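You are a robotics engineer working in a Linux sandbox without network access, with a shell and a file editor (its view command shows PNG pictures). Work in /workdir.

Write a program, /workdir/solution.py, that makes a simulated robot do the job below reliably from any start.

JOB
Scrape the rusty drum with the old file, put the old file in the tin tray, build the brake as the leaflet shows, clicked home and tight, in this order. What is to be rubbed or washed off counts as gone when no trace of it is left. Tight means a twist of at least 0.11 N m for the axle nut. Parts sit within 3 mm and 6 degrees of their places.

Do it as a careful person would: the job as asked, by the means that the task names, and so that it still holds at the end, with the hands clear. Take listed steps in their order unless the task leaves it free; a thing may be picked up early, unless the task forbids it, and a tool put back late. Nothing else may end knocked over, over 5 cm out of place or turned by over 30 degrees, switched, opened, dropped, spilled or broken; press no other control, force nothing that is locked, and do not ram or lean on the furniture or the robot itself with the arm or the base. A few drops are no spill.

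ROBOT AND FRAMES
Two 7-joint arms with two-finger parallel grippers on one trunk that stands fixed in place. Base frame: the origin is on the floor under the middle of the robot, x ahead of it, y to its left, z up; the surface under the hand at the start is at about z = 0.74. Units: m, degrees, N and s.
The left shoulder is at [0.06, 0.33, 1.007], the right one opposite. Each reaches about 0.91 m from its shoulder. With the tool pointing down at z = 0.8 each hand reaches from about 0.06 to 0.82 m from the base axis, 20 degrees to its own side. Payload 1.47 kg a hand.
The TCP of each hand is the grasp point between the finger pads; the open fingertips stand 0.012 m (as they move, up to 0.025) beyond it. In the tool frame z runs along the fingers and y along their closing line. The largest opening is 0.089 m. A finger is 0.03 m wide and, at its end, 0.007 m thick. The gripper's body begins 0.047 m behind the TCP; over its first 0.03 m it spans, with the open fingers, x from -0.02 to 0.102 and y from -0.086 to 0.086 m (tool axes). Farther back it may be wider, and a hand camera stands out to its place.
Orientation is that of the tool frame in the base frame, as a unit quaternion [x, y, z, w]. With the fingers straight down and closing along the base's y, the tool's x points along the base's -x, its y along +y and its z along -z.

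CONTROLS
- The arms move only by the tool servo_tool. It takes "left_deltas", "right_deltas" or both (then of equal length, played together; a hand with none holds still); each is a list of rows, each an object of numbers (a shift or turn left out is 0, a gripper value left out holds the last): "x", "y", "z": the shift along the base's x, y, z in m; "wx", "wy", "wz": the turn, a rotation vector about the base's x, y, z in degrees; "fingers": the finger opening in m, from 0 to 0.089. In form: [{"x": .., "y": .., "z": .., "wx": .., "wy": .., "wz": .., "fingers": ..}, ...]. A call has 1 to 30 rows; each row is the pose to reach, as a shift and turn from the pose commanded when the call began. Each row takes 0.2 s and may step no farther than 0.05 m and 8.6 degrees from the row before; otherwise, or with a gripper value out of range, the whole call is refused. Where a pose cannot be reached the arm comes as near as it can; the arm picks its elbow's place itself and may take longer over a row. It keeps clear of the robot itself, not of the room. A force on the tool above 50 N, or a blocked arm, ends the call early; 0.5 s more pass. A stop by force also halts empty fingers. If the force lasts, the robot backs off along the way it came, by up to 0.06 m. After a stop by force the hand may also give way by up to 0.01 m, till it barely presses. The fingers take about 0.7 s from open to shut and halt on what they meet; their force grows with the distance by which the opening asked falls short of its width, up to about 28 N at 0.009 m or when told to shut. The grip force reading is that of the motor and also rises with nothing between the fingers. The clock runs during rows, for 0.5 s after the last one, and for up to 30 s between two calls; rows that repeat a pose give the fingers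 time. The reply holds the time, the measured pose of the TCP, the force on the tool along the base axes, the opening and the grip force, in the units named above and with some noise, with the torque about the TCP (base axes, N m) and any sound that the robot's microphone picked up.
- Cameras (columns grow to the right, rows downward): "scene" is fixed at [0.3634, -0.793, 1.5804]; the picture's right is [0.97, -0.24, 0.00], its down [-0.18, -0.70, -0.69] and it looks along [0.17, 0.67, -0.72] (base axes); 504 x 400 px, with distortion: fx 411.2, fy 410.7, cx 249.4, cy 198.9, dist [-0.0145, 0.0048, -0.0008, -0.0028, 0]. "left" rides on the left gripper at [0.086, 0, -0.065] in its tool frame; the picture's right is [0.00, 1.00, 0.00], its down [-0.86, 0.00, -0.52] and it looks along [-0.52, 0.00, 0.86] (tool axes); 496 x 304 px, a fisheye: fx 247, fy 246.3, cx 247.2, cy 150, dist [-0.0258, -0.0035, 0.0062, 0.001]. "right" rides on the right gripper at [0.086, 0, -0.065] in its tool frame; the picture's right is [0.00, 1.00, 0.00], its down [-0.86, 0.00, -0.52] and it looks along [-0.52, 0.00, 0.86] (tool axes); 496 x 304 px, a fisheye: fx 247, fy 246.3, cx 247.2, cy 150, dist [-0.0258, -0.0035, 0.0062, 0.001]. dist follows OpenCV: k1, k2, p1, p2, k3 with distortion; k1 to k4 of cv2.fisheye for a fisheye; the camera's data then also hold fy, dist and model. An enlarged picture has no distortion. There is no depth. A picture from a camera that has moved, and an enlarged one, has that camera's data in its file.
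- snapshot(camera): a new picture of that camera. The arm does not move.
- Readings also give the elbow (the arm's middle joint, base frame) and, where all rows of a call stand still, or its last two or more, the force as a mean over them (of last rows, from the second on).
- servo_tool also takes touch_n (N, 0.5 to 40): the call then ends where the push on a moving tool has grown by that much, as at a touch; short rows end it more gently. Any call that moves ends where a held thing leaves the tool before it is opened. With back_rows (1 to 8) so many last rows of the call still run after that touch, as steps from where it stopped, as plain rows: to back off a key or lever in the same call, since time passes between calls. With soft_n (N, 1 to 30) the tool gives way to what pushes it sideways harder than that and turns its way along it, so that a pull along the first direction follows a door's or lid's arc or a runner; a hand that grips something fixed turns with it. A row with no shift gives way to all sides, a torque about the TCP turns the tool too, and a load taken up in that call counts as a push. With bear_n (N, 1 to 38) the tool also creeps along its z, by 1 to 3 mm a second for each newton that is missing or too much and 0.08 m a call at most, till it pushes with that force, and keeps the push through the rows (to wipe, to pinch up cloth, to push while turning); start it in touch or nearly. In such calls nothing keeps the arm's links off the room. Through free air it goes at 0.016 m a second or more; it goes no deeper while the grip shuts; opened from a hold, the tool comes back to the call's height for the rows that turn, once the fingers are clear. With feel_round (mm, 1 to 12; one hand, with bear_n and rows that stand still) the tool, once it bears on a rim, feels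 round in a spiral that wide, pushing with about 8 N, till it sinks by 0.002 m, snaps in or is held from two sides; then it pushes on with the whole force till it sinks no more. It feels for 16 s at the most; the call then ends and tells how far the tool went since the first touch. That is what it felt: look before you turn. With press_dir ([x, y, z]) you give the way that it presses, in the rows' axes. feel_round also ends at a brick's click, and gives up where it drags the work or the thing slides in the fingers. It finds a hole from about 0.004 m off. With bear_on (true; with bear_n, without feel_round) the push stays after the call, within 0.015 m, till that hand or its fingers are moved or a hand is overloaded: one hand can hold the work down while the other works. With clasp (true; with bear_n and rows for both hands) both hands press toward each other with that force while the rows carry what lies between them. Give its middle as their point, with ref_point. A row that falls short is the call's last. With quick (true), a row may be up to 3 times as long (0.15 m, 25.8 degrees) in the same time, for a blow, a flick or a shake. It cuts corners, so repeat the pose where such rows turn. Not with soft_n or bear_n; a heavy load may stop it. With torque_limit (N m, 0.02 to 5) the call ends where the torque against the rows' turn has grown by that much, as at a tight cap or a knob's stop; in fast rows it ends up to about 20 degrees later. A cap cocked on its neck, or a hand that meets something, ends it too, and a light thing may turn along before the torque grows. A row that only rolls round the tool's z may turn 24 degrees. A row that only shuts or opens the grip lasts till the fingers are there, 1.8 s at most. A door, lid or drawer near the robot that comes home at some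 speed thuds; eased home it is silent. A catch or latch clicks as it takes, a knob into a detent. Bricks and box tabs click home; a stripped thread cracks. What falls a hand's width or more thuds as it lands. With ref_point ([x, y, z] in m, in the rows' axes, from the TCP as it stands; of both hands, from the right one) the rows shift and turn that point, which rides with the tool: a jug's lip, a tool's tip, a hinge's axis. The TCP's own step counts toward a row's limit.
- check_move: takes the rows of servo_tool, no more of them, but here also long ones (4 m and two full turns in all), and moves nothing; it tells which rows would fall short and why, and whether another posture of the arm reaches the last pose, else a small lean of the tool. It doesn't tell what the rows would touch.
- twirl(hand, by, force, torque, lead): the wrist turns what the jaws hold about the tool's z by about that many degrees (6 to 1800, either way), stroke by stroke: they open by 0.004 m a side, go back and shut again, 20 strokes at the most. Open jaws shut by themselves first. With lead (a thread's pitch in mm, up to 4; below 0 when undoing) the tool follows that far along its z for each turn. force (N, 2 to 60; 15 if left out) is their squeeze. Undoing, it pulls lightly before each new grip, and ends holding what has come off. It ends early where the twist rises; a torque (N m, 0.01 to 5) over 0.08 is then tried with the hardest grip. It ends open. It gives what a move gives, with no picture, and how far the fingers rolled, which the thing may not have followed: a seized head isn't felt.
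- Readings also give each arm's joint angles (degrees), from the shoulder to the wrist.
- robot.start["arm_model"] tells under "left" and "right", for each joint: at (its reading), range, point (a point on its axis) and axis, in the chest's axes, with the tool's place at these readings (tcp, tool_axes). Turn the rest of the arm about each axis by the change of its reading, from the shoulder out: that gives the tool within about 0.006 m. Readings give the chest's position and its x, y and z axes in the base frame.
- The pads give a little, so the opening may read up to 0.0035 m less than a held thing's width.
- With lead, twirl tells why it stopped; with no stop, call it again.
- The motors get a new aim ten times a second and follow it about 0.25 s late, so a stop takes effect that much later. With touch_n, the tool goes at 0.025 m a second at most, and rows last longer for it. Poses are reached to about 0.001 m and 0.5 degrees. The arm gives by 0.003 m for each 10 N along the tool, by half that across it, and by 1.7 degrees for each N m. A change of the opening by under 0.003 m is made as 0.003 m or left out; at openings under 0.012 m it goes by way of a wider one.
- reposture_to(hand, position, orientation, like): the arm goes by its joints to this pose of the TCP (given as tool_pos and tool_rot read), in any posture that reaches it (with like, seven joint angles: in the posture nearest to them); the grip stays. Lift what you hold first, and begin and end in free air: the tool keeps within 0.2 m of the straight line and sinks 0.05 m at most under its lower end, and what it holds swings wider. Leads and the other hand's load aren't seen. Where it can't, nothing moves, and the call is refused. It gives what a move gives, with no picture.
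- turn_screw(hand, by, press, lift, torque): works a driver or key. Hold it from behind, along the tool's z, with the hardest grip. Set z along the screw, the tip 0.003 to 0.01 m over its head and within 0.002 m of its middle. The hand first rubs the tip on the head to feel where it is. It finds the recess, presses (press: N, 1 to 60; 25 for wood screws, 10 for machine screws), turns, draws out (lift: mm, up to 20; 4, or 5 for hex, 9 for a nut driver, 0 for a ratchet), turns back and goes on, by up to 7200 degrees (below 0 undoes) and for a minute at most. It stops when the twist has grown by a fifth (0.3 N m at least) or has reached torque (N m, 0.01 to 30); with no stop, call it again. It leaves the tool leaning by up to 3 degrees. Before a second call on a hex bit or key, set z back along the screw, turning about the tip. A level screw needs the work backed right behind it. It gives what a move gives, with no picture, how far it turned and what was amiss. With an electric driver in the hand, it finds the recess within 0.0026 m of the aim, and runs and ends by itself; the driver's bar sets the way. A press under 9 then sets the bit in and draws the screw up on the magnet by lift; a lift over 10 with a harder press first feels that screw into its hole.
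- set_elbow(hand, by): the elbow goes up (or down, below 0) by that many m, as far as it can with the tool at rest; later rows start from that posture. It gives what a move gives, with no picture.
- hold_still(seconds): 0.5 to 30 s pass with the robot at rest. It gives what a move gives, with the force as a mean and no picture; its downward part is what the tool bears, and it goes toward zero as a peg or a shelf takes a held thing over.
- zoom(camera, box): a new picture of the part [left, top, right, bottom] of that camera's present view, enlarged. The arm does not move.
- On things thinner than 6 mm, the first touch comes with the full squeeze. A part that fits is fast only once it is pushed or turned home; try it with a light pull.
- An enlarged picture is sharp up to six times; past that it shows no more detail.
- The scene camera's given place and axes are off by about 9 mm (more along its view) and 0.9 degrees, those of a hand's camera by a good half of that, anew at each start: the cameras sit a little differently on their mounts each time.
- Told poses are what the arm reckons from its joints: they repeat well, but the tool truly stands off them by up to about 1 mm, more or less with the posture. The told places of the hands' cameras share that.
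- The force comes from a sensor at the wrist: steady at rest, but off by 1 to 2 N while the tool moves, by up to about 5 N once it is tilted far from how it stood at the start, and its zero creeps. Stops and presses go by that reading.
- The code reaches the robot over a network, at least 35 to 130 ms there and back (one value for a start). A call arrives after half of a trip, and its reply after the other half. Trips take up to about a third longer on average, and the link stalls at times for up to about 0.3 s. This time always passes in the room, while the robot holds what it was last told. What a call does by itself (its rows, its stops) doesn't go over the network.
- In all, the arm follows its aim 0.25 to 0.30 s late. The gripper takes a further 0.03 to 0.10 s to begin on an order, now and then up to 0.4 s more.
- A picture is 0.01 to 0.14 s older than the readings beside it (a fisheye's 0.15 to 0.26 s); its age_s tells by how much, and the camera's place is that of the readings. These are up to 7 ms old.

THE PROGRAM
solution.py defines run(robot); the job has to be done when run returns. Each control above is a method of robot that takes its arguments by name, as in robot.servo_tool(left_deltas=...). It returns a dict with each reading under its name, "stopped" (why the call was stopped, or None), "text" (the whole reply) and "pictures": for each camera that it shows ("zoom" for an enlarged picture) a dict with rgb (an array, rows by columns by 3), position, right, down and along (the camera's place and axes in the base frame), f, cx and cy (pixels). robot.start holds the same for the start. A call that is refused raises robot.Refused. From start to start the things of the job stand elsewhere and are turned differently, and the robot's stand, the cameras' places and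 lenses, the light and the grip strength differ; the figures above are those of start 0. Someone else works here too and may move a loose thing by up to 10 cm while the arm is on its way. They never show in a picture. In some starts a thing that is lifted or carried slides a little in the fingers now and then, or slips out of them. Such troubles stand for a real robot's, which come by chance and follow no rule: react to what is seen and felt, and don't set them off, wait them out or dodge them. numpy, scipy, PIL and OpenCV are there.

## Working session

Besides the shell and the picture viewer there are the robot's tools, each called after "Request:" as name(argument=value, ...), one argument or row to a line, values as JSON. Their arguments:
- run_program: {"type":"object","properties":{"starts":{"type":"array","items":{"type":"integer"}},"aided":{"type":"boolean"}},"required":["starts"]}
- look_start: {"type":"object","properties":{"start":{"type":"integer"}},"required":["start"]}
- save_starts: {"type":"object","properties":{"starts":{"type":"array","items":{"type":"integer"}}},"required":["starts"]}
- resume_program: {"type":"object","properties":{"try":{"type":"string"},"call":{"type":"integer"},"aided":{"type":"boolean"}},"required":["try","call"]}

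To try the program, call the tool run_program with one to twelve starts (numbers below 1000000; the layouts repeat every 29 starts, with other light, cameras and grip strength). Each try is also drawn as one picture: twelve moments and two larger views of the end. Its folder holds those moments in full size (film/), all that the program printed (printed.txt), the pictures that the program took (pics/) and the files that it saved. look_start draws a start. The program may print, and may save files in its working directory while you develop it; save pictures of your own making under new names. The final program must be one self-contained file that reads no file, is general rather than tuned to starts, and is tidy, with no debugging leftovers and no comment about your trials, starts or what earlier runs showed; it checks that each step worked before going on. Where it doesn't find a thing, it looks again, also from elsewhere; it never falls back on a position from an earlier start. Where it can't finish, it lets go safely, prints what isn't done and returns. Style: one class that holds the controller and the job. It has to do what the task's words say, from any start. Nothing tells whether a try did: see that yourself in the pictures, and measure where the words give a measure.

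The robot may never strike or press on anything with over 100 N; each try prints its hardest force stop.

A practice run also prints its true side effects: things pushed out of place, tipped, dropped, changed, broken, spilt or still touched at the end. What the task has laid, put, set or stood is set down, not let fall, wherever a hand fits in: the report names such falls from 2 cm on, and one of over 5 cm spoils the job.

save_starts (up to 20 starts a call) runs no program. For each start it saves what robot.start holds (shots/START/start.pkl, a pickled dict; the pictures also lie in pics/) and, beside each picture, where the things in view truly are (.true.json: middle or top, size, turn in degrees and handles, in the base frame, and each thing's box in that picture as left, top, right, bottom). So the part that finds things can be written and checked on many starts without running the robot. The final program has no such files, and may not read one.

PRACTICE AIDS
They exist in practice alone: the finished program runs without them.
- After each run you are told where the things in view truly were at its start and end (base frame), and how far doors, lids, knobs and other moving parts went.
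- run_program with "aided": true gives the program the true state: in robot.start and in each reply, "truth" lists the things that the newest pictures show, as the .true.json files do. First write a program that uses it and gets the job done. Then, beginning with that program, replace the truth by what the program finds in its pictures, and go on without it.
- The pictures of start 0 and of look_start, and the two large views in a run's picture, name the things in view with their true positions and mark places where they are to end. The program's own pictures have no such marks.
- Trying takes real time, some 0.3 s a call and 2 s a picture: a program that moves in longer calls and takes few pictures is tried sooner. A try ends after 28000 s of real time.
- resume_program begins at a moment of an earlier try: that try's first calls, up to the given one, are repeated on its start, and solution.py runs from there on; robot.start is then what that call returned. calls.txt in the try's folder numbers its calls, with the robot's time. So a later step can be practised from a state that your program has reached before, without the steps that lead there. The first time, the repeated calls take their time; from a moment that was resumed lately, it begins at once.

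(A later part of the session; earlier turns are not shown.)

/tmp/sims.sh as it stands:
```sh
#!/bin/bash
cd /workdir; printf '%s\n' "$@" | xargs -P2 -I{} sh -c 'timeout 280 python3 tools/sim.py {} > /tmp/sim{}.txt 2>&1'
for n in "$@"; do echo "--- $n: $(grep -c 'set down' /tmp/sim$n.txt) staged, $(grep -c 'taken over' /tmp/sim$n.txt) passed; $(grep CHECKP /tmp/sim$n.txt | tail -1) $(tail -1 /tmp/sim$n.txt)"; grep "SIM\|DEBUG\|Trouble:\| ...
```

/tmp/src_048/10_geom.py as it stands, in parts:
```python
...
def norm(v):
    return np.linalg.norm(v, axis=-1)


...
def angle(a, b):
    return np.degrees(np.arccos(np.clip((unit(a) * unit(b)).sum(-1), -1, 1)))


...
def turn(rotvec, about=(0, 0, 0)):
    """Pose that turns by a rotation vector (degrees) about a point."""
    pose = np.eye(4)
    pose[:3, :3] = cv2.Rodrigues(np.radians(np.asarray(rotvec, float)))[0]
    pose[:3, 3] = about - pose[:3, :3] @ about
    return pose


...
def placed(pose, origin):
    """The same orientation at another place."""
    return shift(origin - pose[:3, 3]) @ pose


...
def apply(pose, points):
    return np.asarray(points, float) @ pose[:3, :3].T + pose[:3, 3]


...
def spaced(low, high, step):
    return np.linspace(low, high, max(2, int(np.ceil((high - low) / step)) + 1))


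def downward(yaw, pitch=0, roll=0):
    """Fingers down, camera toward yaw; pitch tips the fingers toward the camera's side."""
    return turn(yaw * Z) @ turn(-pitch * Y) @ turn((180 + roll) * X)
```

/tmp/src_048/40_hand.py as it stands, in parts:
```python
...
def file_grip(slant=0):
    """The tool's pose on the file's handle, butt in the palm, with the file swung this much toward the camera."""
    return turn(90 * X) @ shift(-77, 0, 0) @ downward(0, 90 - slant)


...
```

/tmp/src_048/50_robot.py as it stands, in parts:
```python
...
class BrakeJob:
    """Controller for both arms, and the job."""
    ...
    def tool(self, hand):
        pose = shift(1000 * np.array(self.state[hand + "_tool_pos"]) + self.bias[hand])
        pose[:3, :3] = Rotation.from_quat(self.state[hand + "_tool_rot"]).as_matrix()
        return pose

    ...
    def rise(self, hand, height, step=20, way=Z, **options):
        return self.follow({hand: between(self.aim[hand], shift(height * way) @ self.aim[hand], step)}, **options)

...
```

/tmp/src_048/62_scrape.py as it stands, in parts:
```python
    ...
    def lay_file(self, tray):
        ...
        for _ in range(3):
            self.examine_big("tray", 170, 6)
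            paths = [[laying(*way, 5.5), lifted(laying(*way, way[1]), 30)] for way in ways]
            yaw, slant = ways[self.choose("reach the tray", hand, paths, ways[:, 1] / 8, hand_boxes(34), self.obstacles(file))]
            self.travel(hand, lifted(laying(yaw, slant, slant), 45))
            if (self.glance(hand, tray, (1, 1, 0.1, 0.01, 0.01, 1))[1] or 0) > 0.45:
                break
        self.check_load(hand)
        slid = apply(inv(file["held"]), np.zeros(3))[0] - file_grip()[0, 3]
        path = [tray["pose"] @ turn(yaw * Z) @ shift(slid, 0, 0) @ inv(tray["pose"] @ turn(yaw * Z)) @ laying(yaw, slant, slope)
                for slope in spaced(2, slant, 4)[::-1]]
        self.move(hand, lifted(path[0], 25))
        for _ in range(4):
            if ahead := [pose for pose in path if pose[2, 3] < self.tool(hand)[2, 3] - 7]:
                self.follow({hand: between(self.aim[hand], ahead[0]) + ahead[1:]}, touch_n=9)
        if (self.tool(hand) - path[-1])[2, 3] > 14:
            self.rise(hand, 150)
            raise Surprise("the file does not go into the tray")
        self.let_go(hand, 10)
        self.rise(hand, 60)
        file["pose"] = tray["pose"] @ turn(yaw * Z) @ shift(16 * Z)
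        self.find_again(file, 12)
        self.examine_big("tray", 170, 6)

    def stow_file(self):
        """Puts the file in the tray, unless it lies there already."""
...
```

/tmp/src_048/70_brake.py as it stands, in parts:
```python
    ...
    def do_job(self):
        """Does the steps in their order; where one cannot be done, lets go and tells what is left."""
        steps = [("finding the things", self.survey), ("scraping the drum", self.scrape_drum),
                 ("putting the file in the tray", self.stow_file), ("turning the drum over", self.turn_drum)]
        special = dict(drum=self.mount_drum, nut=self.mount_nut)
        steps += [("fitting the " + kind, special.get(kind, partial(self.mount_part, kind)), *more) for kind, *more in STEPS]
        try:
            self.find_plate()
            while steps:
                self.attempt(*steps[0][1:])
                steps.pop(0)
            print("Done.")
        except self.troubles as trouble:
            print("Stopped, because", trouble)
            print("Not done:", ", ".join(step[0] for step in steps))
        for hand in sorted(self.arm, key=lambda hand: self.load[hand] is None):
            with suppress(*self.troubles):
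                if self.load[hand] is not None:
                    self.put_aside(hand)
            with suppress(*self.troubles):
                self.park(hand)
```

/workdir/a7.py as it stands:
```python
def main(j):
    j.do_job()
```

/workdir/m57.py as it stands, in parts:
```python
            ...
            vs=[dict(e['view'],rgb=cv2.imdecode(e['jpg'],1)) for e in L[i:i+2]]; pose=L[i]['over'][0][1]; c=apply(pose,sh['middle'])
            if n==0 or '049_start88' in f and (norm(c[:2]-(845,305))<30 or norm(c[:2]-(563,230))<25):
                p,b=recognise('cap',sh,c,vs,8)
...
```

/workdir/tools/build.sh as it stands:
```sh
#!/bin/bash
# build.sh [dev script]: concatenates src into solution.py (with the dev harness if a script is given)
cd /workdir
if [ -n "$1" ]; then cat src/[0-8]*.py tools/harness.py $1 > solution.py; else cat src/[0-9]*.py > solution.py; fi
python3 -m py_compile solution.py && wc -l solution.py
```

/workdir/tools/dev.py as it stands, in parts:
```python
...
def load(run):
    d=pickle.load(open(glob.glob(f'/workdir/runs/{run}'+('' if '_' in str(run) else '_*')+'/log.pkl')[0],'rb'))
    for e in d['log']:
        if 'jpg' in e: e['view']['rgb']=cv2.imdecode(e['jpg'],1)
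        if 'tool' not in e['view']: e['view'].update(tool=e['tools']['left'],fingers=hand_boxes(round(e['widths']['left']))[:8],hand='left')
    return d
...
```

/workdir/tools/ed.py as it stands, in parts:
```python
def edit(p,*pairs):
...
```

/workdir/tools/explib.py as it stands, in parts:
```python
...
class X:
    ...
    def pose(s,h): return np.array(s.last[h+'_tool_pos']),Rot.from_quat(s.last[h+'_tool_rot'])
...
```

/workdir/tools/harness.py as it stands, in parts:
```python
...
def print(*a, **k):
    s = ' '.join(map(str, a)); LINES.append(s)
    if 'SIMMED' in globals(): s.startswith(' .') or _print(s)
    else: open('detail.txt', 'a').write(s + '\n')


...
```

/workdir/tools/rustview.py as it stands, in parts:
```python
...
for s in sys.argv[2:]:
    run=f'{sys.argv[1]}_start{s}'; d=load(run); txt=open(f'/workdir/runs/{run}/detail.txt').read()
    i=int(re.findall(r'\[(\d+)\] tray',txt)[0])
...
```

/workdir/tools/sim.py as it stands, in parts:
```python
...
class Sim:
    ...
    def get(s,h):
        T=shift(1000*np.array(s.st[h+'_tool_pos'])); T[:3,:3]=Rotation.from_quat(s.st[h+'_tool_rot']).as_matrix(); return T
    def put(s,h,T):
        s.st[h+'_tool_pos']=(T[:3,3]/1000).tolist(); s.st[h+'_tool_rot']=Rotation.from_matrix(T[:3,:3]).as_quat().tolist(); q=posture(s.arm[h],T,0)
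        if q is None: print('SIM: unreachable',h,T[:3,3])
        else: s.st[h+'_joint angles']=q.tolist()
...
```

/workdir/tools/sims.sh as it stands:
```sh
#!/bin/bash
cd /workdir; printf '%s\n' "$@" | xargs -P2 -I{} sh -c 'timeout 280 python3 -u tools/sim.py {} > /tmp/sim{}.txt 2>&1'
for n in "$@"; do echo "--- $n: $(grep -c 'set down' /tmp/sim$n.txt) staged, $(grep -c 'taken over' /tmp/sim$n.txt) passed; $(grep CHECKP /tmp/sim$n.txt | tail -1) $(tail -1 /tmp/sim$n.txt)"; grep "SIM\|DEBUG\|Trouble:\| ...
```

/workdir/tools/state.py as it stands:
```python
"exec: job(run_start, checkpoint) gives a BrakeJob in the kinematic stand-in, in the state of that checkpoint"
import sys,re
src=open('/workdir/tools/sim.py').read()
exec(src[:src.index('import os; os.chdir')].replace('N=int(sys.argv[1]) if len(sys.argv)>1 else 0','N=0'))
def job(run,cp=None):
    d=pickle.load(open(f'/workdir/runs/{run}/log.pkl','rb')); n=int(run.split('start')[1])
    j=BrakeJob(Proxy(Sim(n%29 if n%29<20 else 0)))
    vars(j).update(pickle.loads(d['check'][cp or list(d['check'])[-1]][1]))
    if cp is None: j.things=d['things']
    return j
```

```bash
cd /workdir && python3 - <<'E'
exec(open('/workdir/tools/ed.py').read())
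edit('src/62_scrape.py',
('''        slid = apply(inv(file["held"]), np.zeros(3))[0] - file_grip()[0, 3]
''','''        slid, slopes = apply(inv(file["held"]), np.zeros(3))[0] - file_grip()[0, 3], spaced(2, slant, 4)
'''),
('''                for slope in spaced(2, slant, 4)[::-1]]
''','''                for slope in slopes[::-1]]
'''),
('''        if (self.tool(hand) - path[-1])[2, 3] > 14:
            self.rise(hand, 150)
''','''        slope = np.interp(self.tool(hand)[2, 3], [pose[2, 3] for pose in path[::-1]], slopes)
        if slope > 9:
            file["held"] = turn((slant - slope) * Y) @ file["held"]
            self.rise(hand, 150)
'''))
edit('src/70_brake.py',
('''        for hand in sorted(self.arm, key=lambda hand: self.load[hand] is None):
''','''        self.wind_up()

    def wind_up(self):
        """Sets down whatever the hands still hold, and takes them out of the way."""
        with suppress(*self.troubles):
            if any(file is self.load["right"] for file in self.all("file")):
                self.stow_file()
        for hand in sorted(self.arm, key=lambda hand: self.load[hand] is None):
'''))
E
tools/build.sh a7.py; cat m47.py | head -30; sed -n 1,200p tools/sim.py | cut -c1-200 | head -120
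```

```text
2570 solution.py
exec(open('/workdir/tools/state.py').read())
import time
np.set_printoptions(precision=1,suppress=True,linewidth=200)
G={}
for k,p,*h in STEPS: G.setdefault(k,[]).append((p,*h))
K=int(sys.argv[1])
for run in (('045_start2','045_start7','046_start43'),('045_start13','045_start19','046_start32'))[K]:
  for i in (0,1):
    j=job(run,'11retainer'); t,o=j.all('retainer'); t['pose']=goal=j.plate@G['retainer'][i][0]; o['fixed']=True
    if i: o['pose']=j.plate@G['retainer'][0][0]
    t0=time.time()
    try:
        hand,_=j.retake(t); h,place=j.turn_over(hand,goal); print('RES ok',run,i,'%.0fs'%(time.time()-t0))
    except Trouble as e: print('RES',e)
"kinematic stand-in for the robot: catches coding and planning errors before a real try"
import sys, os, pickle, numpy as np
from scipy.spatial.transform import Rotation
g={'__name__':'sol','SIMMED':1}; exec(compile(open('/workdir/solution.py').read(),'/workdir/solution.py','exec'),g); globals().update({k:v for k,v in g.items() if not k.startswith('__')})
class Sim:
    class Refused(Exception): pass
    def __init__(s,n):
        s.start=pickle.load(open(f'/workdir/shots/{n}/start.pkl','rb')); s.st={k:v for k,v in s.start.items() if k not in('pictures','arm_model')}; s.st['text']=''
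        sys.path.insert(0,'/workdir/tools'); from truth import truth; s.start['truth']=s.st['truth']=truth(n)
        s.arm={h:make_arm(s.start['arm_model'][h],shift(0,0,1007)) for h in('left','right')}
    def get(s,h):
        T=shift(1000*np.array(s.st[h+'_tool_pos'])); T[:3,:3]=Rotation.from_quat(s.st[h+'_tool_rot']).as_matrix(); return T
    def put(s,h,T):
        s.st[h+'_tool_pos']=(T[:3,3]/1000).tolist(); s.st[h+'_tool_rot']=Rotation.from_matrix(T[:3,:3]).as_quat().tolist(); q=posture(s.arm[h],T,0)
        if q is None: print('SIM: unreachable',h,T[:3,3])
        else: s.st[h+'_joint angles']=q.tolist()
    def servo_tool(s,**kw):
        for h in s.arm:
            rows=kw.get(h+'_deltas')
            if rows:
                assert len(rows)<=30; T=s.get(h); last=T
                for r in rows:
                    N=placed(turn([r.get(k,0) for k in('wx','wy','wz')])@T,T[:3,3]+1000*np.array([r.get(k,0) for k in 'xyz']))
                    assert norm((N-last)[:3,3])<50 and norm(twist(last,N))<8.6,'row too long'; last=N
                    if 'fingers' in r: s.st[h+'_grip_width']=r['fingers']
                s.put(h,last); s.st['time']+=0.2*len(rows)+0.5
        return dict(s.st)
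    def reposture_to(s,hand,position,orientation,like):
        T=shift(1000*np.array(position)); T[:3,:3]=Rotation.from_quat(orientation).as_matrix(); s.put(hand,T); s.st['time']+=3; return dict(s.st)
    def hold_still(s,seconds): s.st['time']+=seconds; return dict(s.st)
    def twirl(s,**kw): return dict(s.st)
    def check_move(s,**kw): return dict(s.st)
    def zoom(s,camera,box): return dict(pictures=dict(zoom=dict(rgb=np.zeros((496,496,3),np.uint8),f=800,cx=248,cy=248)))

N=int(sys.argv[1]) if len(sys.argv)>1 else 0
KIND={'axle nut':'nut','bearing spacer':'spacer','grease cap':'cap','hold-down spring':'coil','new brake shoe':'shoe','return spring':'spring','spring retainer':'retainer','wheel bearing':'bearing','w
PL=pickle.load(open('/workdir/plates.pkl','rb'))
def find_plate(j):
    rng=np.random.default_rng(N); j.plate=shift(*PL[N][0],800); j.table=740.
    j.things=[dict(kind='plate',pose=j.plate,fixed=True),dict(kind='block',pose=j.on_bench(-196,-59),fixed=True),dict(kind='board',pose=j.on_bench(-20,385),fixed=True),dict(kind='leaflet',pose=j.on_be
    j.board=j.things[2]['pose']
    for t in j.robot.truth:
        k=KIND.get(t['name'])
        if not k: continue
        c=1000*np.array(t.get('centre',t.get('top'))); R=turn(t['yaw']*Z); up=c[2]-j.ground(c[None])[0]
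        if k=='drum': R=R@turn(45*Z)@turn(180*X)
        if k in('spring','cylinder'): R=R@turn(90*Z)@turn((rng.choice([90,-90]) if k=='spring' else 0 if up>12.5 and rng.random()<.7 else rng.choice([86,-86,150]))*Y)
        if k in('nut','cap') and 'ODD' in os.environ: R=R@turn(rng.choice([0,180])*X)
        if k=='spacer' and up<15 or k=='coil' and 'ODD' in os.environ and rng.random()<.5 or k=='cap' and up>22: R=R@turn(90*Y)
        sk=apply(R,j.shapes[k]['skin']); lo,hi=j.shapes[k]['skin'].min(0),j.shapes[k]['skin'].max(0)
        p=c-apply(R,(lo+hi)/2); p[2]=(j.ground(c[None])[0] if k not in('file','drum','tray','shoe') else 740)-sk[:,2].min(); j.things.append(dict(kind=k,pose=placed(R,p)))
    for k in j.missing(): j.things.append(dict(kind=k,pose=j.on_bench(rng.uniform(0,100),rng.uniform(540,600),-j.shapes[k]['skin'][:,2].min())))
BrakeJob.find_plate=find_plate; BrakeJob.survey=lambda j:None
BrakeJob.check_carried=lambda j,d:None
BrakeJob.glance=lambda j,h,t,*a,**k:(t['pose'],0.9)
def examine(j,t,*a):
    n=len(j.views(j.ball(t)[0],max(42,j.ball(t)[1]+14)))
    if n<2: print('SIM: few views',t['kind'],n)
    return True
BrakeJob.examine=examine
def examine_big(j,k,r,s):
    n=len(j.views(j.ball(j.all(k)[0])[0],r,2,30,'right'))
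    if n<2: print('SIM: few views',k,n)
    return j.all(k)[0]
BrakeJob.examine_big=examine_big
BrakeJob.rusty_sectors=lambda j,d:print('rust views',len(j.views(apply(d['pose'],41.5*Z),95,3,22,'right'))) or []
W=[0]
def pre(name,f):
    old=getattr(BrakeJob,name)
    def new(j,*a,**k): f(j,*a,**k); return old(j,*a,**k)
    setattr(BrakeJob,name,new)
pre('close_on',lambda j,h,t,*a:W.__setitem__(0,j.grasps(t['kind'])['width'])); pre('grab',lambda j,h,d,g,w,*a:W.__setitem__(0,w)); pre('poke',lambda j,*a:W.__setitem__(0,0))
_f=BrakeJob.fingers; BrakeJob.fingers=lambda j,h,o:_f(j,h,o or W[0])
def press(j,h,f,*a,**k): j.clicks+=f>=20
BrakeJob.press=press; _s=Sim.twirl; Sim.twirl=lambda s,**k:dict(s.st,stopped="torque",**{k["hand"]+"_grip_width":0.029})
_m=BrakeJob.move; BrakeJob.move=lambda j,h,goal,*a,**k:_m(j,h,lifted(goal,14) if k.get('touch_n')==2 and j.load[h] and j.load[h]['kind']=='file' else goal,*a,**k)
_w=BrakeJob.swing
_t=BrakeJob.travel
def travel(j,hand,goal,detour=True):
    try: return _t(j,hand,goal,detour)
    except Trouble:
        if not detour:
            arm,boxes,points=j.arm[hand],j.bulk(hand),j.surroundings(hand); print('DEBUG goal',goal[:3,3],goal[:3,2],'room',j.room(goal,boxes,points),'above',j.above(goal,boxes))
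            for level in j.table+np.array([0,100,140,180,215,250,290,340]):
                down,end=j.raised(hand,goal,level,lambda p:True)
                if down is None: print(level,'unreachable'); continue
                steps=np.linspace(j.joints(hand),end,30); P=[forward(arm,q)[0] for q in steps]
                print(level,(down-goal)[:3,3],'down %.0f'%min(j.room(p,boxes,points,30) for p in between(down,goal,8)),'way',[round(j.room(p,boxes,points,60)) for p in P[::-3]],'above %.0f'%min(j.abov
        raise
BrakeJob.travel=travel
import os; os.chdir('/tmp'); t0=time.time(); run(Sim(N)); print('cpu %.0f'%(time.time()-t0))
```

```bash
cd /workdir && cat > m58.py <<'E'
exec(open('/workdir/tools/state.py').read())
for run in ('049_start88','049_start99','047_start73'):
  for block in (800,850):
    j=job(run,'2stow_file'); file=j.all('file')[0]
    j.robot.r.st['right_grip_width']=0.024; j.robot.r.put('right',placed(downward(0),np.array([450,-280,1070.]))); j.state=dict(j.robot.r.st); j.aim={h:j.tool(h) for h in j.arm}
    old=BrakeJob.follow; first=[1]
    def follow(s,paths,opening=None,**k):
        if k.get('touch_n')==9 and first[0]:
            paths={h:[p for p in P if p[2,3]>block] for h,P in paths.items()}
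            if not paths['right']: return 'touch'
        return old(s,paths,opening,**k)
    BrakeJob.follow=follow
    try: j.stow_file(); print('RES no surprise')
    except Trouble as e: print('RES',run,block,e,'swing %.0f'%angle(file['held'][:3,0],Z))
    first[0]=0
    try: j.stow_file(); print('RES ok')
    except Trouble as e: print('RES second',e)
    BrakeJob.follow=old
E
timeout 500 python3 m58.py 2>&1 | grep "RES\|SIM\|Error\|taken over\|File\|DEBUG" | cut -c1-160
```

```text
RES 049_start88 800 the file does not go into the tray swing 21
#22 t35 taken over left [431.5 -32.  962.6] F [0. 0. 0.] w 24.0
#32 t51 taken over right [ 517.5  -41.7 1024.2] F [0. 0. 0.] w 24.0
RES ok
RES 049_start88 850 the file does not go into the tray swing 5
RES ok
RES 049_start99 800 the file does not go into the tray swing 19
#22 t35 taken over left [381.4 -30.1 962.8] F [0. 0. 0.] w 24.0
#32 t51 taken over right [ 401.7 -111.2 1024.6] F [0. 0. 0.] w 24.0
RES ok
RES 049_start99 850 the file does not go into the tray swing 3
RES ok
RES 047_start73 800 the file does not go into the tray swing 20
#25 t41 taken over left [381.3 -30.  962.2] F [0. 0. 0.] w 24.0
#35 t56 taken over right [ 401.  -111.2 1023.9] F [0. 0. 0.] w 24.0
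RES ok
RES 047_start73 850 the file does not go into the tray swing 4
RES ok
```

```bash
cd /workdir && cat > /tmp/w3.py <<'E'
import pickle,glob,numpy as np,collections,re
c=collections.defaultdict(list)
for f in sorted(glob.glob('runs/04[3-9]_start*/log.pkl')):
    q={int(m[1]):m[2] for m in re.finditer(r'\[(\d+)\] glance .* q (\S+)',open(f.replace('log.pkl','detail.txt')).read())}
    for i,e in enumerate(pickle.load(open(f,'rb'))['log']):
        if e['tag'].startswith('glance') and q.get(i,'None')!='None':
            k,p=e['over'][0]; c[k,int(round(np.degrees(np.arccos(np.clip(p[2,2],-1,1)))/30)*30)].append(float(q[i]))
for k,v in sorted(c.items()): print(k,len(v),'min %.2f med %.2f'%(min(v),np.median(v)))
E
python3 /tmp/w3.py; (tools/sims.sh 1 4 7 9 11 18 > /tmp/sims_a.txt 2>&1 &)
```

```text
('bearing', 0) 125 min 0.62 med 0.92
('bearing', 30) 1 min 0.90 med 0.90
('cap', 0) 45 min 0.50 med 0.80
('cap', 30) 3 min 0.83 med 0.87
('cap', 90) 1 min 0.87 med 0.87
('cap', 150) 3 min 0.56 med 0.57
('coil', 0) 139 min 0.25 med 0.80
('coil', 60) 1 min 0.71 med 0.71
('coil', 90) 2 min 0.71 med 0.74
('cylinder', 0) 87 min 0.71 med 0.84
('cylinder', 90) 50 min 0.71 med 0.83
('cylinder', 150) 3 min 0.26 med 0.76
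('drum', 0) 272 min 0.46 med 0.68
('drum', 90) 68 min 0.25 med 0.50
('drum', 180) 310 min 0.14 med 0.73
('file', 0) 30 min 0.54 med 0.64
('file', 180) 4 min 0.57 med 0.64
('nut', 0) 69 min 0.59 med 0.88
('nut', 30) 1 min 0.91 med 0.91
('nut', 120) 23 min 0.81 med 0.88
('nut', 180) 3 min 0.83 med 0.86
('retainer', 0) 153 min 0.90 med 0.96
('retainer', 90) 5 min 0.94 med 0.95
('retainer', 180) 7 min 0.37 med 0.43
('shoe', 0) 179 min 0.58 med 0.68
('spacer', 0) 57 min 0.79 med 0.93
('spring', 0) 86 min 0.48 med 0.78
('spring', 30) 1 min 0.80 med 0.80
('spring', 60) 1 min 0.83 med 0.83
('spring', 90) 66 min 0.72 med 0.88
('spring', 120) 1 min 0.82 med 0.82
('spring', 150) 2 min 0.81 med 0.83
('spring', 180) 5 min 0.78 med 0.82
('tray', 0) 19 min 0.36 med 0.52
```

```bash
cd /workdir && sleep 330; cat /tmp/sims_a.txt; pgrep -fa sim.py
```

```text
--- 1: 4 staged, 3 passed; == CHECKPOINT 18cap call 613 t1056 cpu 92
--- 4: 2 staged, 3 passed; == CHECKPOINT 18cap call 585 t1055 cpu 110
--- 7: 4 staged, 3 passed; == CHECKPOINT 18cap call 622 t1083 cpu 95
--- 9: 0 staged, 1 passed; == CHECKPOINT 2stow_file call 129 t396 cpu 10
Looking again: too many values to unpack (expected 1)
--- 11: 4 staged, 3 passed; == CHECKPOINT 18cap call 620 t1085 cpu 98
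--- 18: 2 staged, 3 passed; == CHECKPOINT 18cap call 579 t1038 cpu 100
SIM: unreachable right [ 554.9 -617.1  855.7]
```

```bash
cd /workdir && rm -rf /tmp/src_053 && cp -r src /tmp/src_053 && tools/build.sh a7.py
```

```text
2570 solution.py
```

Request:
run_program(
  starts=[116,118,119,123,126,129,130,135],
)

```text
start 116: the program ran to its end; ended at 2426 s after 1383 calls; force stops 0; side effects: none; picture: runs/053_start116/film.png
truly, at the start (base frame, m): old file middle [0.381, 0.027, 0.752], turned 93.0 degrees; rusty drum middle [0.646, -0.298, 0.776], turned -160.0 degrees; tray top [0.452, -0.317, 0.744], turned -91.0 degrees; new brake shoe middle [0.519, 0.121, 0.755], turned 91.0 degrees; hold-down spring middle [0.382, 0.384, 0.747], turned 152.0 degrees; wheel bearing middle [0.719, 0.141, 0.746], turned -75.0 degrees; new brake shoe middle [0.864, 0.411, 0.755], turned -9.0 degrees; wheel bearing middle [0.748, 0.273, 0.758], turned 2.0 degrees; bearing spacer middle [0.554, 0.305, 0.772], turned 59.0 degrees; wheel cylinder middle [0.383, 0.226, 0.751], turned -105.0 degrees; return spring middle [0.625, 0.371, 0.757], turned 177.0 degrees; spring retainer middle [0.818, 0.184, 0.744], turned 71.0 degrees; return spring middle [0.607, 0.473, 0.751], turned 124.0 degrees; axle nut middle [0.701, 0.071, 0.746], turned 26.0 degrees; grease cap middle [0.541, 0.197, 0.764], turned 92.0 degrees; tin tray middle [0.452, -0.317, 0.75], turned -91.0 degrees
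truly, at the end (base frame, m): old file middle [0.453, -0.325, 0.756], turned 89.0 degrees; rusty drum middle [0.613, -0.06, 0.839], turned 134.0 degrees; tray top [0.452, -0.317, 0.744], turned -91.0 degrees; new brake shoe middle [0.613, -0.002, 0.815], turned 90.0 degrees; hold-down spring middle [0.613, 0.008, 0.823], turned 53.0 degrees; wheel bearing middle [0.613, -0.06, 0.87], turned -92.0 degrees; new brake shoe middle [0.613, -0.118, 0.815], turned -90.0 degrees; wheel bearing middle [0.613, -0.06, 0.818], turned 115.0 degrees; bearing spacer middle [0.613, -0.06, 0.844], turned 23.0 degrees; wheel cylinder middle [0.679, -0.06, 0.814], turned 90.0 degrees; return spring middle [0.653, -0.06, 0.817], turned -90.0 degrees; return spring middle [0.573, -0.06, 0.817], turned 91.0 degrees; axle nut middle [0.613, -0.06, 0.882], turned -90.0 degrees; grease cap middle [0.613, -0.06, 0.882], turned 152.0 degrees; tin tray middle [0.452, -0.317, 0.75], turned -91.0 degrees
Looking again: the file is not where it was
Looking again: the spring is not where it was
Done.
['== CHECKPOINT 18cap call 1334 t2354'] .#1383 t2426 repos r [ 339.1 -479.7 1066.7] F [0.7 1.  0.6] M [-10  12  -1] w0.0 g22 n0

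start 118: the program ran to its end; ended at 2725 s after 1598 calls; force stops 0; side effects: none; picture: runs/053_start118/film.png
truly, at the start (base frame, m): old file middle [0.319, -0.046, 0.752], turned 90.0 degrees; rusty drum middle [0.642, -0.411, 0.776], turned 126.0 degrees; tray top [0.414, -0.415, 0.744], turned -79.0 degrees; new brake shoe middle [0.341, 0.178, 0.755], turned -158.0 degrees; wheel bearing middle [0.836, 0.368, 0.746], turned -113.0 degrees; new brake shoe middle [0.615, 0.116, 0.755], turned -134.0 degrees; wheel bearing middle [0.468, 0.238, 0.758], turned -169.0 degrees; bearing spacer middle [0.477, 0.346, 0.772], turned -134.0 degrees; wheel cylinder middle [0.656, 0.352, 0.763], turned 2.0 degrees; return spring middle [0.463, 0.102, 0.745], turned -135.0 degrees; spring retainer middle [0.408, 0.446, 0.744], turned 113.0 degrees; return spring middle [0.339, 0.397, 0.745], turned -118.0 degrees; axle nut middle [0.585, 0.319, 0.758], turned -44.0 degrees; grease cap middle [0.503, 0.462, 0.758], turned -14.0 degrees
truly, at the end (base frame, m): old file middle [0.413, -0.41, 0.756], turned -79.0 degrees; rusty drum middle [0.563, -0.06, 0.839], turned -143.0 degrees; tray top [0.415, -0.415, 0.744], turned -79.0 degrees; new brake shoe middle [0.564, -0.002, 0.815], turned 90.0 degrees; new brake shoe middle [0.563, -0.117, 0.815], turned -90.0 degrees; wheel bearing middle [0.563, -0.06, 0.818], turned -129.0 degrees; bearing spacer middle [0.563, -0.06, 0.844], turned 159.0 degrees; wheel cylinder middle [0.629, -0.06, 0.814], turned 90.0 degrees; return spring middle [0.603, -0.06, 0.817], turned 90.0 degrees; spring retainer middle [0.563, 0.009, 0.835], turned -8.0 degrees; return spring middle [0.523, -0.06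, 0.817], turned -90.0 degrees; axle nut middle [0.563, -0.06, 0.882], turned -89.0 degrees; grease cap middle [0.563, -0.06, 0.882], turned -133.0 degrees; tin tray middle [0.415, -0.415, 0.75], turned -79.0 degrees
Looking again: the drum is not where it was
Looking again: a thing slipped out of the fingers
Looking again: a thing slipped out of the fingers
Done.
['== CHECKPOINT 18cap call 1547 t2654'] .#1598 t2725 repos l [ 340.1  480.6 1067.1] F [-0.6  0.  -0.5] M [ -6 -10   3] w0.0 g21 n0

start 119: the program ran to its end; ended at 2501 s after 1361 calls; force stops 0; side effects: none; picture: runs/053_start119/film.png
truly, at the start (base frame, m): old file middle [0.419, -0.082, 0.752], turned -91.0 degrees; rusty drum middle [0.641, -0.351, 0.776], turned -70.0 degrees; tray top [0.396, -0.396, 0.744], turned -86.0 degrees; new brake shoe middle [0.53, 0.115, 0.755], turned 101.0 degrees; wheel bearing middle [0.545, 0.471, 0.746], turned 101.0 degrees; new brake shoe middle [0.711, 0.093, 0.755], turned 90.0 degrees; wheel bearing middle [0.762, 0.014, 0.746], turned -173.0 degrees; bearing spacer middle [0.65, 0.309, 0.772], turned -116.0 degrees; wheel cylinder middle [0.549, 0.281, 0.763], turned -135.0 degrees; return spring middle [0.381, 0.233, 0.745], turned 48.0 degrees; spring retainer middle [0.629, 0.474, 0.744], turned 156.0 degrees; return spring middle [0.688, 0.378, 0.757], turned -3.0 degrees; spring retainer middle [0.605, 0.227, 0.756], turned -26.0 degrees; axle nut middle [0.507, 0.207, 0.746], turned 14.0 degrees; grease cap middle [0.684, 0.243, 0.77], turned -84.0 degrees
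truly, at the end (base frame, m): old file middle [0.396, -0.392, 0.756], turned -86.0 degrees; rusty drum middle [0.613, -0.06, 0.839], turned 50.0 degrees; tray top [0.396, -0.396, 0.744], turned -86.0 degrees; new brake shoe middle [0.613, -0.002, 0.815], turned 90.0 degrees; wheel bearing middle [0.613, -0.06, 0.818], turned -53.0 degrees; new brake shoe middle [0.613, -0.118, 0.815], turned -90.0 degrees; wheel bearing middle [0.613, -0.06, 0.87], turned -144.0 degrees; bearing spacer middle [0.613, -0.06, 0.844], turned -149.0 degrees; wheel cylinder middle [0.679, -0.06, 0.814], turned 90.0 degrees; return spring middle [0.573, -0.06, 0.817], turned 90.0 degrees; spring retainer middle [0.613, 0.009, 0.835], turned 111.0 degrees; return spring middle [0.653, -0.06, 0.817], turned 90.0 degrees; spring retainer middle [0.613, -0.129, 0.835], turned -98.0 degrees; axle nut middle [0.613, -0.06, 0.882], turned -90.0 degrees; grease cap middle [0.613, -0.06, 0.882], turned -113.0 degrees; tin tray middle [0.396, -0.396, 0.75], turned -86.0 degrees
Looking again: the shoe is not where it was
Done.
['== CHECKPOINT 18cap call 1311 t2422'] .#1361 t2501 repos r [ 339.5 -480.2 1067.2] F [ 0.7 -0.9  0.8] M [13  9  0] w0.0 g22 n0

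start 123: the program ran to its end; ended at 2603 s after 1451 calls; force stops 0; side effects: none; picture: runs/053_start123/film.png
truly, at the start (base frame, m): old file middle [0.379, 0.069, 0.752], turned -123.0 degrees; rusty drum middle [0.577, -0.276, 0.776], turned 117.0 degrees; tray top [0.378, -0.242, 0.744], turned -89.0 degrees; new brake shoe middle [0.438, 0.268, 0.755], turned 84.0 degrees; hold-down spring middle [0.53, 0.426, 0.759], turned 177.0 degrees; wheel bearing middle [0.564, 0.499, 0.758], turned -9.0 degrees; new brake shoe middle [0.695, 0.122, 0.755], turned 12.0 degrees; wheel bearing middle [0.82, 0.437, 0.746], turned -174.0 degrees; bearing spacer middle [0.546, 0.164, 0.76], turned -89.0 degrees; wheel cylinder middle [0.325, 0.499, 0.751], turned -77.0 degrees; return spring middle [0.351, 0.388, 0.749], turned 93.0 degrees; spring retainer middle [0.63, 0.382, 0.756], turned 149.0 degrees; return spring middle [0.413, 0.511, 0.757], turned 110.0 degrees; spring retainer middle [0.325, 0.238, 0.744], turned 89.0 degrees; axle nut middle [0.653, 0.54, 0.752], turned -100.0 degrees; grease cap middle [0.57, 0.333, 0.77], turned 109.0 degrees
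truly, at the end (base frame, m): old file middle [0.381, -0.246, 0.756], turned 91.0 degrees; rusty drum middle [0.563, 0.04, 0.839], turned -131.0 degrees; tray top [0.378, -0.243, 0.744], turned -89.0 degrees; new brake shoe middle [0.563, 0.097, 0.815], turned 90.0 degrees; wheel bearing middle [0.563, 0.04, 0.818], turned -45.0 degrees; new brake shoe middle [0.563, -0.018, 0.815], turned -90.0 degrees; wheel bearing middle [0.563, 0.04, 0.87], turned 164.0 degrees; bearing spacer middle [0.563, 0.04, 0.844], turned 156.0 degrees; wheel cylinder middle [0.629, 0.04, 0.814], turned -91.0 degrees; return spring middle [0.523, 0.04, 0.817], turned -90.0 degrees; return spring middle [0.603, 0.04, 0.817], turned 90.0 degrees; spring retainer middle [0.563, 0.109, 0.835], turned 66.0 degrees; axle nut middle [0.563, 0.04, 0.882], turned -145.0 degrees; grease cap middle [0.563, 0.04, 0.882], turned 80.0 degrees; tin tray middle [0.378, -0.243, 0.75], turned -89.0 degrees
Done.
['== CHECKPOINT 18cap call 1420 t2556'] .#1451 t2603 repos l [ 340.6  479.6 1067.4] F [ 0.4  0.8 -0.5] M [-12   4  -3] w56.0 g0 n0

start 126: the program ran to its end; ended at 2203 s after 1179 calls; force stops 0; side effects: none; picture: runs/053_start126/film.png
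truly, at the start (base frame, m): old file middle [0.349, 0.007, 0.752], turned 77.0 degrees; rusty drum middle [0.616, -0.425, 0.776], turned -3.0 degrees; tray top [0.399, -0.485, 0.744], turned -93.0 degrees; new brake shoe middle [0.534, 0.102, 0.755], turned 87.0 degrees; hold-down spring middle [0.45, 0.395, 0.747], turned -34.0 degrees; wheel bearing middle [0.587, 0.475, 0.746], turned -157.0 degrees; new brake shoe middle [0.696, 0.061, 0.755], turned -27.0 degrees; hold-down spring middle [0.36, 0.365, 0.747], turned 12.0 degrees; wheel bearing middle [0.611, 0.332, 0.758], turned -87.0 degrees; bearing spacer middle [0.431, 0.28, 0.772], turned 80.0 degrees; wheel cylinder middle [0.615, 0.257, 0.763], turned -101.0 degrees; return spring middle [0.516, 0.397, 0.756], turned -82.0 degrees; spring retainer middle [0.415, 0.136, 0.744], turned 162.0 degrees; return spring middle [0.519, 0.239, 0.757], turned 154.0 degrees; spring retainer middle [0.828, 0.234, 0.744], turned -125.0 degrees; axle nut middle [0.308, 0.3, 0.746], turned -5.0 degrees
truly, at the end (base frame, m): old file middle [0.399, -0.488, 0.756], turned 87.0 degrees; rusty drum middle [0.563, -0.11, 0.839], turned 37.0 degrees; tray top [0.399, -0.485, 0.744], turned -93.0 degrees; new brake shoe middle [0.564, -0.053, 0.815], turned 89.0 degrees; hold-down spring middle [0.564, -0.042, 0.823], turned 148.0 degrees; wheel bearing middle [0.563, -0.11, 0.818], turned 17.0 degrees; new brake shoe middle [0.563, -0.167, 0.815], turned -89.0 degrees; hold-down spring middle [0.563, -0.179, 0.823], turned -58.0 degrees; wheel bearing middle [0.563, -0.11, 0.87], turned -126.0 degrees; bearing spacer middle [0.563, -0.11, 0.844], turned 30.0 degrees; wheel cylinder middle [0.629, -0.11, 0.814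], turned 90.0 degrees; return spring middle [0.523, -0.11, 0.817], turned 89.0 degrees; spring retainer middle [0.563, -0.041, 0.835], turned 141.0 degrees; return spring middle [0.603, -0.11, 0.817], turned -90.0 degrees; axle nut middle [0.563, -0.11, 0.882], turned -90.0 degrees; grease cap middle [0.563, -0.11, 0.882], turned -91.0 degrees
Done.
['== CHECKPOINT 18cap call 1129 t2121'] .#1179 t2203 repos r [ 341.5 -480.  1067.2] F [ 0.1 -2.  -0.2] M [29  3 -2] w0.0 g21 n0

start 129: the program ran to its end; ended at 2723 s after 1536 calls; force stops 0; side effects: none; picture: runs/053_start129/film.png
truly, at the start (base frame, m): old file middle [0.443, -0.062, 0.752], turned -56.0 degrees; rusty drum middle [0.667, -0.373, 0.776], turned 30.0 degrees; tray top [0.421, -0.379, 0.744], turned -97.0 degrees; new brake shoe middle [0.538, 0.098, 0.755], turned -89.0 degrees; hold-down spring middle [0.405, 0.411, 0.747], turned 24.0 degrees; wheel bearing middle [0.713, 0.266, 0.758], turned 82.0 degrees; new brake shoe middle [0.718, 0.12, 0.755], turned 90.0 degrees; wheel bearing middle [0.78, 0.37, 0.752], turned 44.0 degrees; bearing spacer middle [0.66, 0.2, 0.76], turned 115.0 degrees; wheel cylinder middle [0.617, 0.454, 0.751], turned -178.0 degrees; return spring middle [0.506, 0.456, 0.745], turned -8.0 degrees; spring retainer middle [0.481, 0.339, 0.756], turned 41.0 degrees; return spring middle [0.51, 0.266, 0.757], turned 1.0 degrees; spring retainer middle [0.394, 0.257, 0.744], turned 162.0 degrees; axle nut middle [0.797, 0.462, 0.746], turned 104.0 degrees; grease cap middle [0.79, 0.202, 0.758], turned 176.0 degrees
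truly, at the end (base frame, m): old file middle [0.422, -0.374, 0.756], turned -98.0 degrees; rusty drum middle [0.613, -0.061, 0.839], turned -53.0 degrees; tray top [0.421, -0.379, 0.744], turned -97.0 degrees; new brake shoe middle [0.613, -0.117, 0.815], turned -90.0 degrees; hold-down spring middle [0.613, -0.13, 0.823], turned -52.0 degrees; wheel bearing middle [0.613, -0.06, 0.87], turned 44.0 degrees; new brake shoe middle [0.613, -0.004, 0.815], turned 89.0 degrees; bearing spacer middle [0.613, -0.06, 0.844], turned -3.0 degrees; wheel cylinder middle [0.679, -0.06, 0.814], turned 90.0 degrees; return spring middle [0.573, -0.06, 0.817], turned 90.0 degrees; spring retainer middle [0.613, 0.009, 0.835], turned -32.0 degrees; return spring middle [0.653, -0.06, 0.817], turned 90.0 degrees; spring retainer middle [0.613, -0.129, 0.835], turned 144.0 degrees; grease cap middle [0.613, -0.06, 0.882], turned 160.0 degrees; tin tray middle [0.421, -0.379, 0.75], turned -97.0 degrees
Looking again: a thing slipped out of the fingers
Done.
['== CHECKPOINT 18cap call 1486 t2648'] .#1536 t2723 repos r [ 338.7 -479.6 1065.6] F [-0.1 -0.1  0.3] M [-2  2  4] w0.0 g21 n0

start 130: the program ran to its end; ended at 2347 s after 1266 calls; force stops 0; side effects: none; picture: runs/053_start130/film.png
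truly, at the start (base frame, m): old file middle [0.36, 0.001, 0.752], turned -95.0 degrees; rusty drum middle [0.602, -0.295, 0.776], turned -144.0 degrees; tray top [0.384, -0.359, 0.744], turned -92.0 degrees; new brake shoe middle [0.473, 0.173, 0.755], turned 90.0 degrees; hold-down spring middle [0.683, 0.317, 0.759], turned -161.0 degrees; wheel bearing middle [0.576, 0.401, 0.758], turned -4.0 degrees; new brake shoe middle [0.722, -0.033, 0.755], turned 150.0 degrees; hold-down spring middle [0.359, 0.424, 0.747], turned 173.0 degrees; wheel bearing middle [0.548, 0.32, 0.758], turned -159.0 degrees; bearing spacer middle [0.696, 0.506, 0.76], turned -93.0 degrees; wheel cylinder middle [0.626, 0.126, 0.751], turned 0.0 degrees; return spring middle [0.379, 0.236, 0.745], turned 177.0 degrees; spring retainer middle [0.631, 0.373, 0.756], turned 127.0 degrees; return spring middle [0.545, 0.467, 0.757], turned 179.0 degrees; spring retainer middle [0.461, 0.114, 0.744], turned -26.0 degrees; axle nut middle [0.363, 0.518, 0.746], turned -13.0 degrees
truly, at the end (base frame, m): old file middle [0.385, -0.363, 0.756], turned 88.0 degrees; rusty drum middle [0.563, -0.01, 0.839], turned 126.0 degrees; tray top [0.384, -0.359, 0.744], turned -92.0 degrees; new brake shoe middle [0.564, 0.047, 0.815], turned 90.0 degrees; wheel bearing middle [0.563, -0.01, 0.87], turned -45.0 degrees; new brake shoe middle [0.562, -0.067, 0.815], turned -89.0 degrees; hold-down spring middle [0.563, -0.079, 0.823], turned 91.0 degrees; wheel bearing middle [0.563, -0.01, 0.818], turned -133.0 degrees; bearing spacer middle [0.563, -0.01, 0.844], turned 160.0 degrees; wheel cylinder middle [0.629, -0.01, 0.814], turned 90.0 degrees; return spring middle [0.603, -0.01, 0.817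], turned 90.0 degrees; spring retainer middle [0.563, -0.079, 0.835], turned -23.0 degrees; return spring middle [0.523, -0.01, 0.817], turned -90.0 degrees; spring retainer middle [0.563, 0.059, 0.835], turned -68.0 degrees; axle nut middle [0.563, -0.01, 0.882], turned -90.0 degrees; grease cap middle [0.563, -0.01, 0.882], turned -131.0 degrees
Looking again: a thing slipped out of the fingers
Done.
['== CHECKPOINT 18cap call 1234 t2300'] .#1266 t2347 repos l [ 339.6  480.4 1066.9] F [ 0.   0.1 -0.2] M [ 0 -4  8] w55.9 g0 n0

start 135: the program ran to its end; ended at 2399 s after 1333 calls; force stops 0; side effects: none; picture: runs/053_start135/film.png
truly, at the start (base frame, m): old file middle [0.346, -0.104, 0.752], turned -108.0 degrees; rusty drum middle [0.651, -0.379, 0.776], turned -84.0 degrees; tray top [0.414, -0.446, 0.744], turned -103.0 degrees; new brake shoe middle [0.385, 0.101, 0.755], turned -112.0 degrees; wheel bearing middle [0.431, 0.429, 0.746], turned -21.0 degrees; new brake shoe middle [0.684, 0.089, 0.755], turned -100.0 degrees; wheel bearing middle [0.863, 0.233, 0.746], turned 30.0 degrees; bearing spacer middle [0.661, 0.014, 0.76], turned 64.0 degrees; wheel cylinder middle [0.753, 0.367, 0.751], turned -37.0 degrees; return spring middle [0.342, 0.351, 0.745], turned 79.0 degrees; return spring middle [0.451, 0.342, 0.757], turned 156.0 degrees; spring retainer middle [0.337, 0.195, 0.744], turned 73.0 degrees; axle nut middle [0.536, 0.213, 0.758], turned -140.0 degrees; grease cap middle [0.669, 0.412, 0.758], turned 148.0 degrees
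truly, at the end (base frame, m): old file middle [0.416, -0.436, 0.756], turned -104.0 degrees; rusty drum middle [0.563, -0.11, 0.839], turned 42.0 degrees; tray top [0.414, -0.446, 0.744], turned -103.0 degrees; new brake shoe middle [0.563, -0.053, 0.815], turned 90.0 degrees; wheel bearing middle [0.563, -0.11, 0.818], turned 173.0 degrees; new brake shoe middle [0.564, -0.168, 0.815], turned -89.0 degrees; wheel bearing middle [0.563, -0.11, 0.87], turned -15.0 degrees; bearing spacer middle [0.563, -0.11, 0.844], turned -3.0 degrees; wheel cylinder middle [0.629, -0.11, 0.814], turned 90.0 degrees; return spring middle [0.603, -0.11, 0.817], turned 90.0 degrees; return spring middle [0.523, -0.11, 0.817], turned -90.0 degrees; spring retainer middle [0.563, -0.041, 0.835], turned 50.0 degrees; axle nut middle [0.563, -0.11, 0.882], turned 150.0 degrees; grease cap middle [0.563, -0.11, 0.882], turned 25.0 degrees; tin tray middle [0.414, -0.446, 0.75], turned -103.0 degrees
Looking again: the coil is not where it was
Done.
['== CHECKPOINT 18cap call 1302 t2349'] .#1333 t2399 repos l [ 340.7  479.6 1067. ] F [ 0.7 -1.1  1.2] M [19  9 -1] w56.1 g0 n0
```

```bash
cd /workdir; grep -H "leant\|out of reach\|heard: [^s]\|tugged\|poked .* False\|dragged\|There may\|blocked" runs/053_*/detail.txt | sed 's/runs\/053_//; s/\/detail.txt//' | cut -c1-170; for f in runs/053_*/detail.txt; do echo -n "$(grep -c 'heard: snap' $f) "; done; echo; python3 - <<'E'
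import glob,re,numpy as np
for f in sorted(glob.glob('/workdir/runs/053_*/detail.txt')):
    m=max((np.linalg.norm([float(x) for x in g.split()]),l[:14]) for l in open(f) for g in re.findall(r'F \[([^\]]*)\]',l) if l.startswith(' .'))
    print(f[18:27],'%.0f N'%m[0],m[1],end='; ')
E
cat tools/rustview.py; python3 tools/rustview.py 053 116 118 119 123 126 129 130 135
```

```text
start116:   #547 servo: right hand out of reach, approached as far as the arm can: row 3 (row 3: the arm is stretched; short by 0.007 m and 0.0 degrees)
start118:   #683 servo: right hand out of reach, approached as far as the arm can: row 4 (row 4: the arm is stretched; short by 0.015 m and 0.0 degrees)
start126:   #450 servo: right hand out of reach, approached as far as the arm can: row 4 (row 4: the arm is stretched; short by 0.015 m and 0.0 degrees)
start129:   #956 repos: heard: thud | stopped (right hand): the held thing left the tool
start130:   #861 repos: heard: thud | stopped (left hand): the held thing left the tool
start135:   #486 servo: right hand out of reach, approached as far as the arm can: row 4 (row 4: the arm is stretched; short by 0.014 m and 0.0 degrees)
6 6 6 6 6 6 6 6 
start116/ 35 N  .#1055 t1793 ; start118/ 34 N  .#1041 t1778 ; start119/ 35 N  .#1019 t1788 ; start123/ 34 N  .#1084 t1886 ; start126/ 36 N  .#532 t1056 s; start129/ 34 N  .#874 t1565 s; start130/ 23 N  .#956 t1714 s; start135/ 34 N  .#695 t1286 s; "rustview.py RUN starts: first and last look at the drum's floor, from the pictures that the program took"
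exec(open('/workdir/tools/dev.py').read())
import re,sys
ims=[]
for s in sys.argv[2:]:
    run=f'{sys.argv[1]}_start{s}'; d=load(run); txt=open(f'/workdir/runs/{run}/detail.txt').read()
    i=int(re.findall(r'\[(\d+)\] tray',txt)[0])
    im=cv2.resize(d['log'][i-3]['view']['rgb'],(400,400),interpolation=cv2.INTER_AREA)
    im=np.clip(im*(110/im[100:300,100:300].mean()),0,255).astype(np.uint8)
    cv2.putText(im,s,(5,25),0,0.9,(255,255,0),2); ims.append(im); print(s,len(re.findall('scraped',txt)),'sectors')
while len(ims)%4: ims.append(0*ims[0])
cv2.imwrite('/workdir/view/a.png',np.vstack([np.hstack(ims[k:k+4]) for k in range(0,len(ims),4)])[...,::-1])
116 6 sectors
118 6 sectors
119 6 sectors
123 6 sectors
126 6 sectors
129 6 sectors
130 6 sectors
135 6 sectors
```

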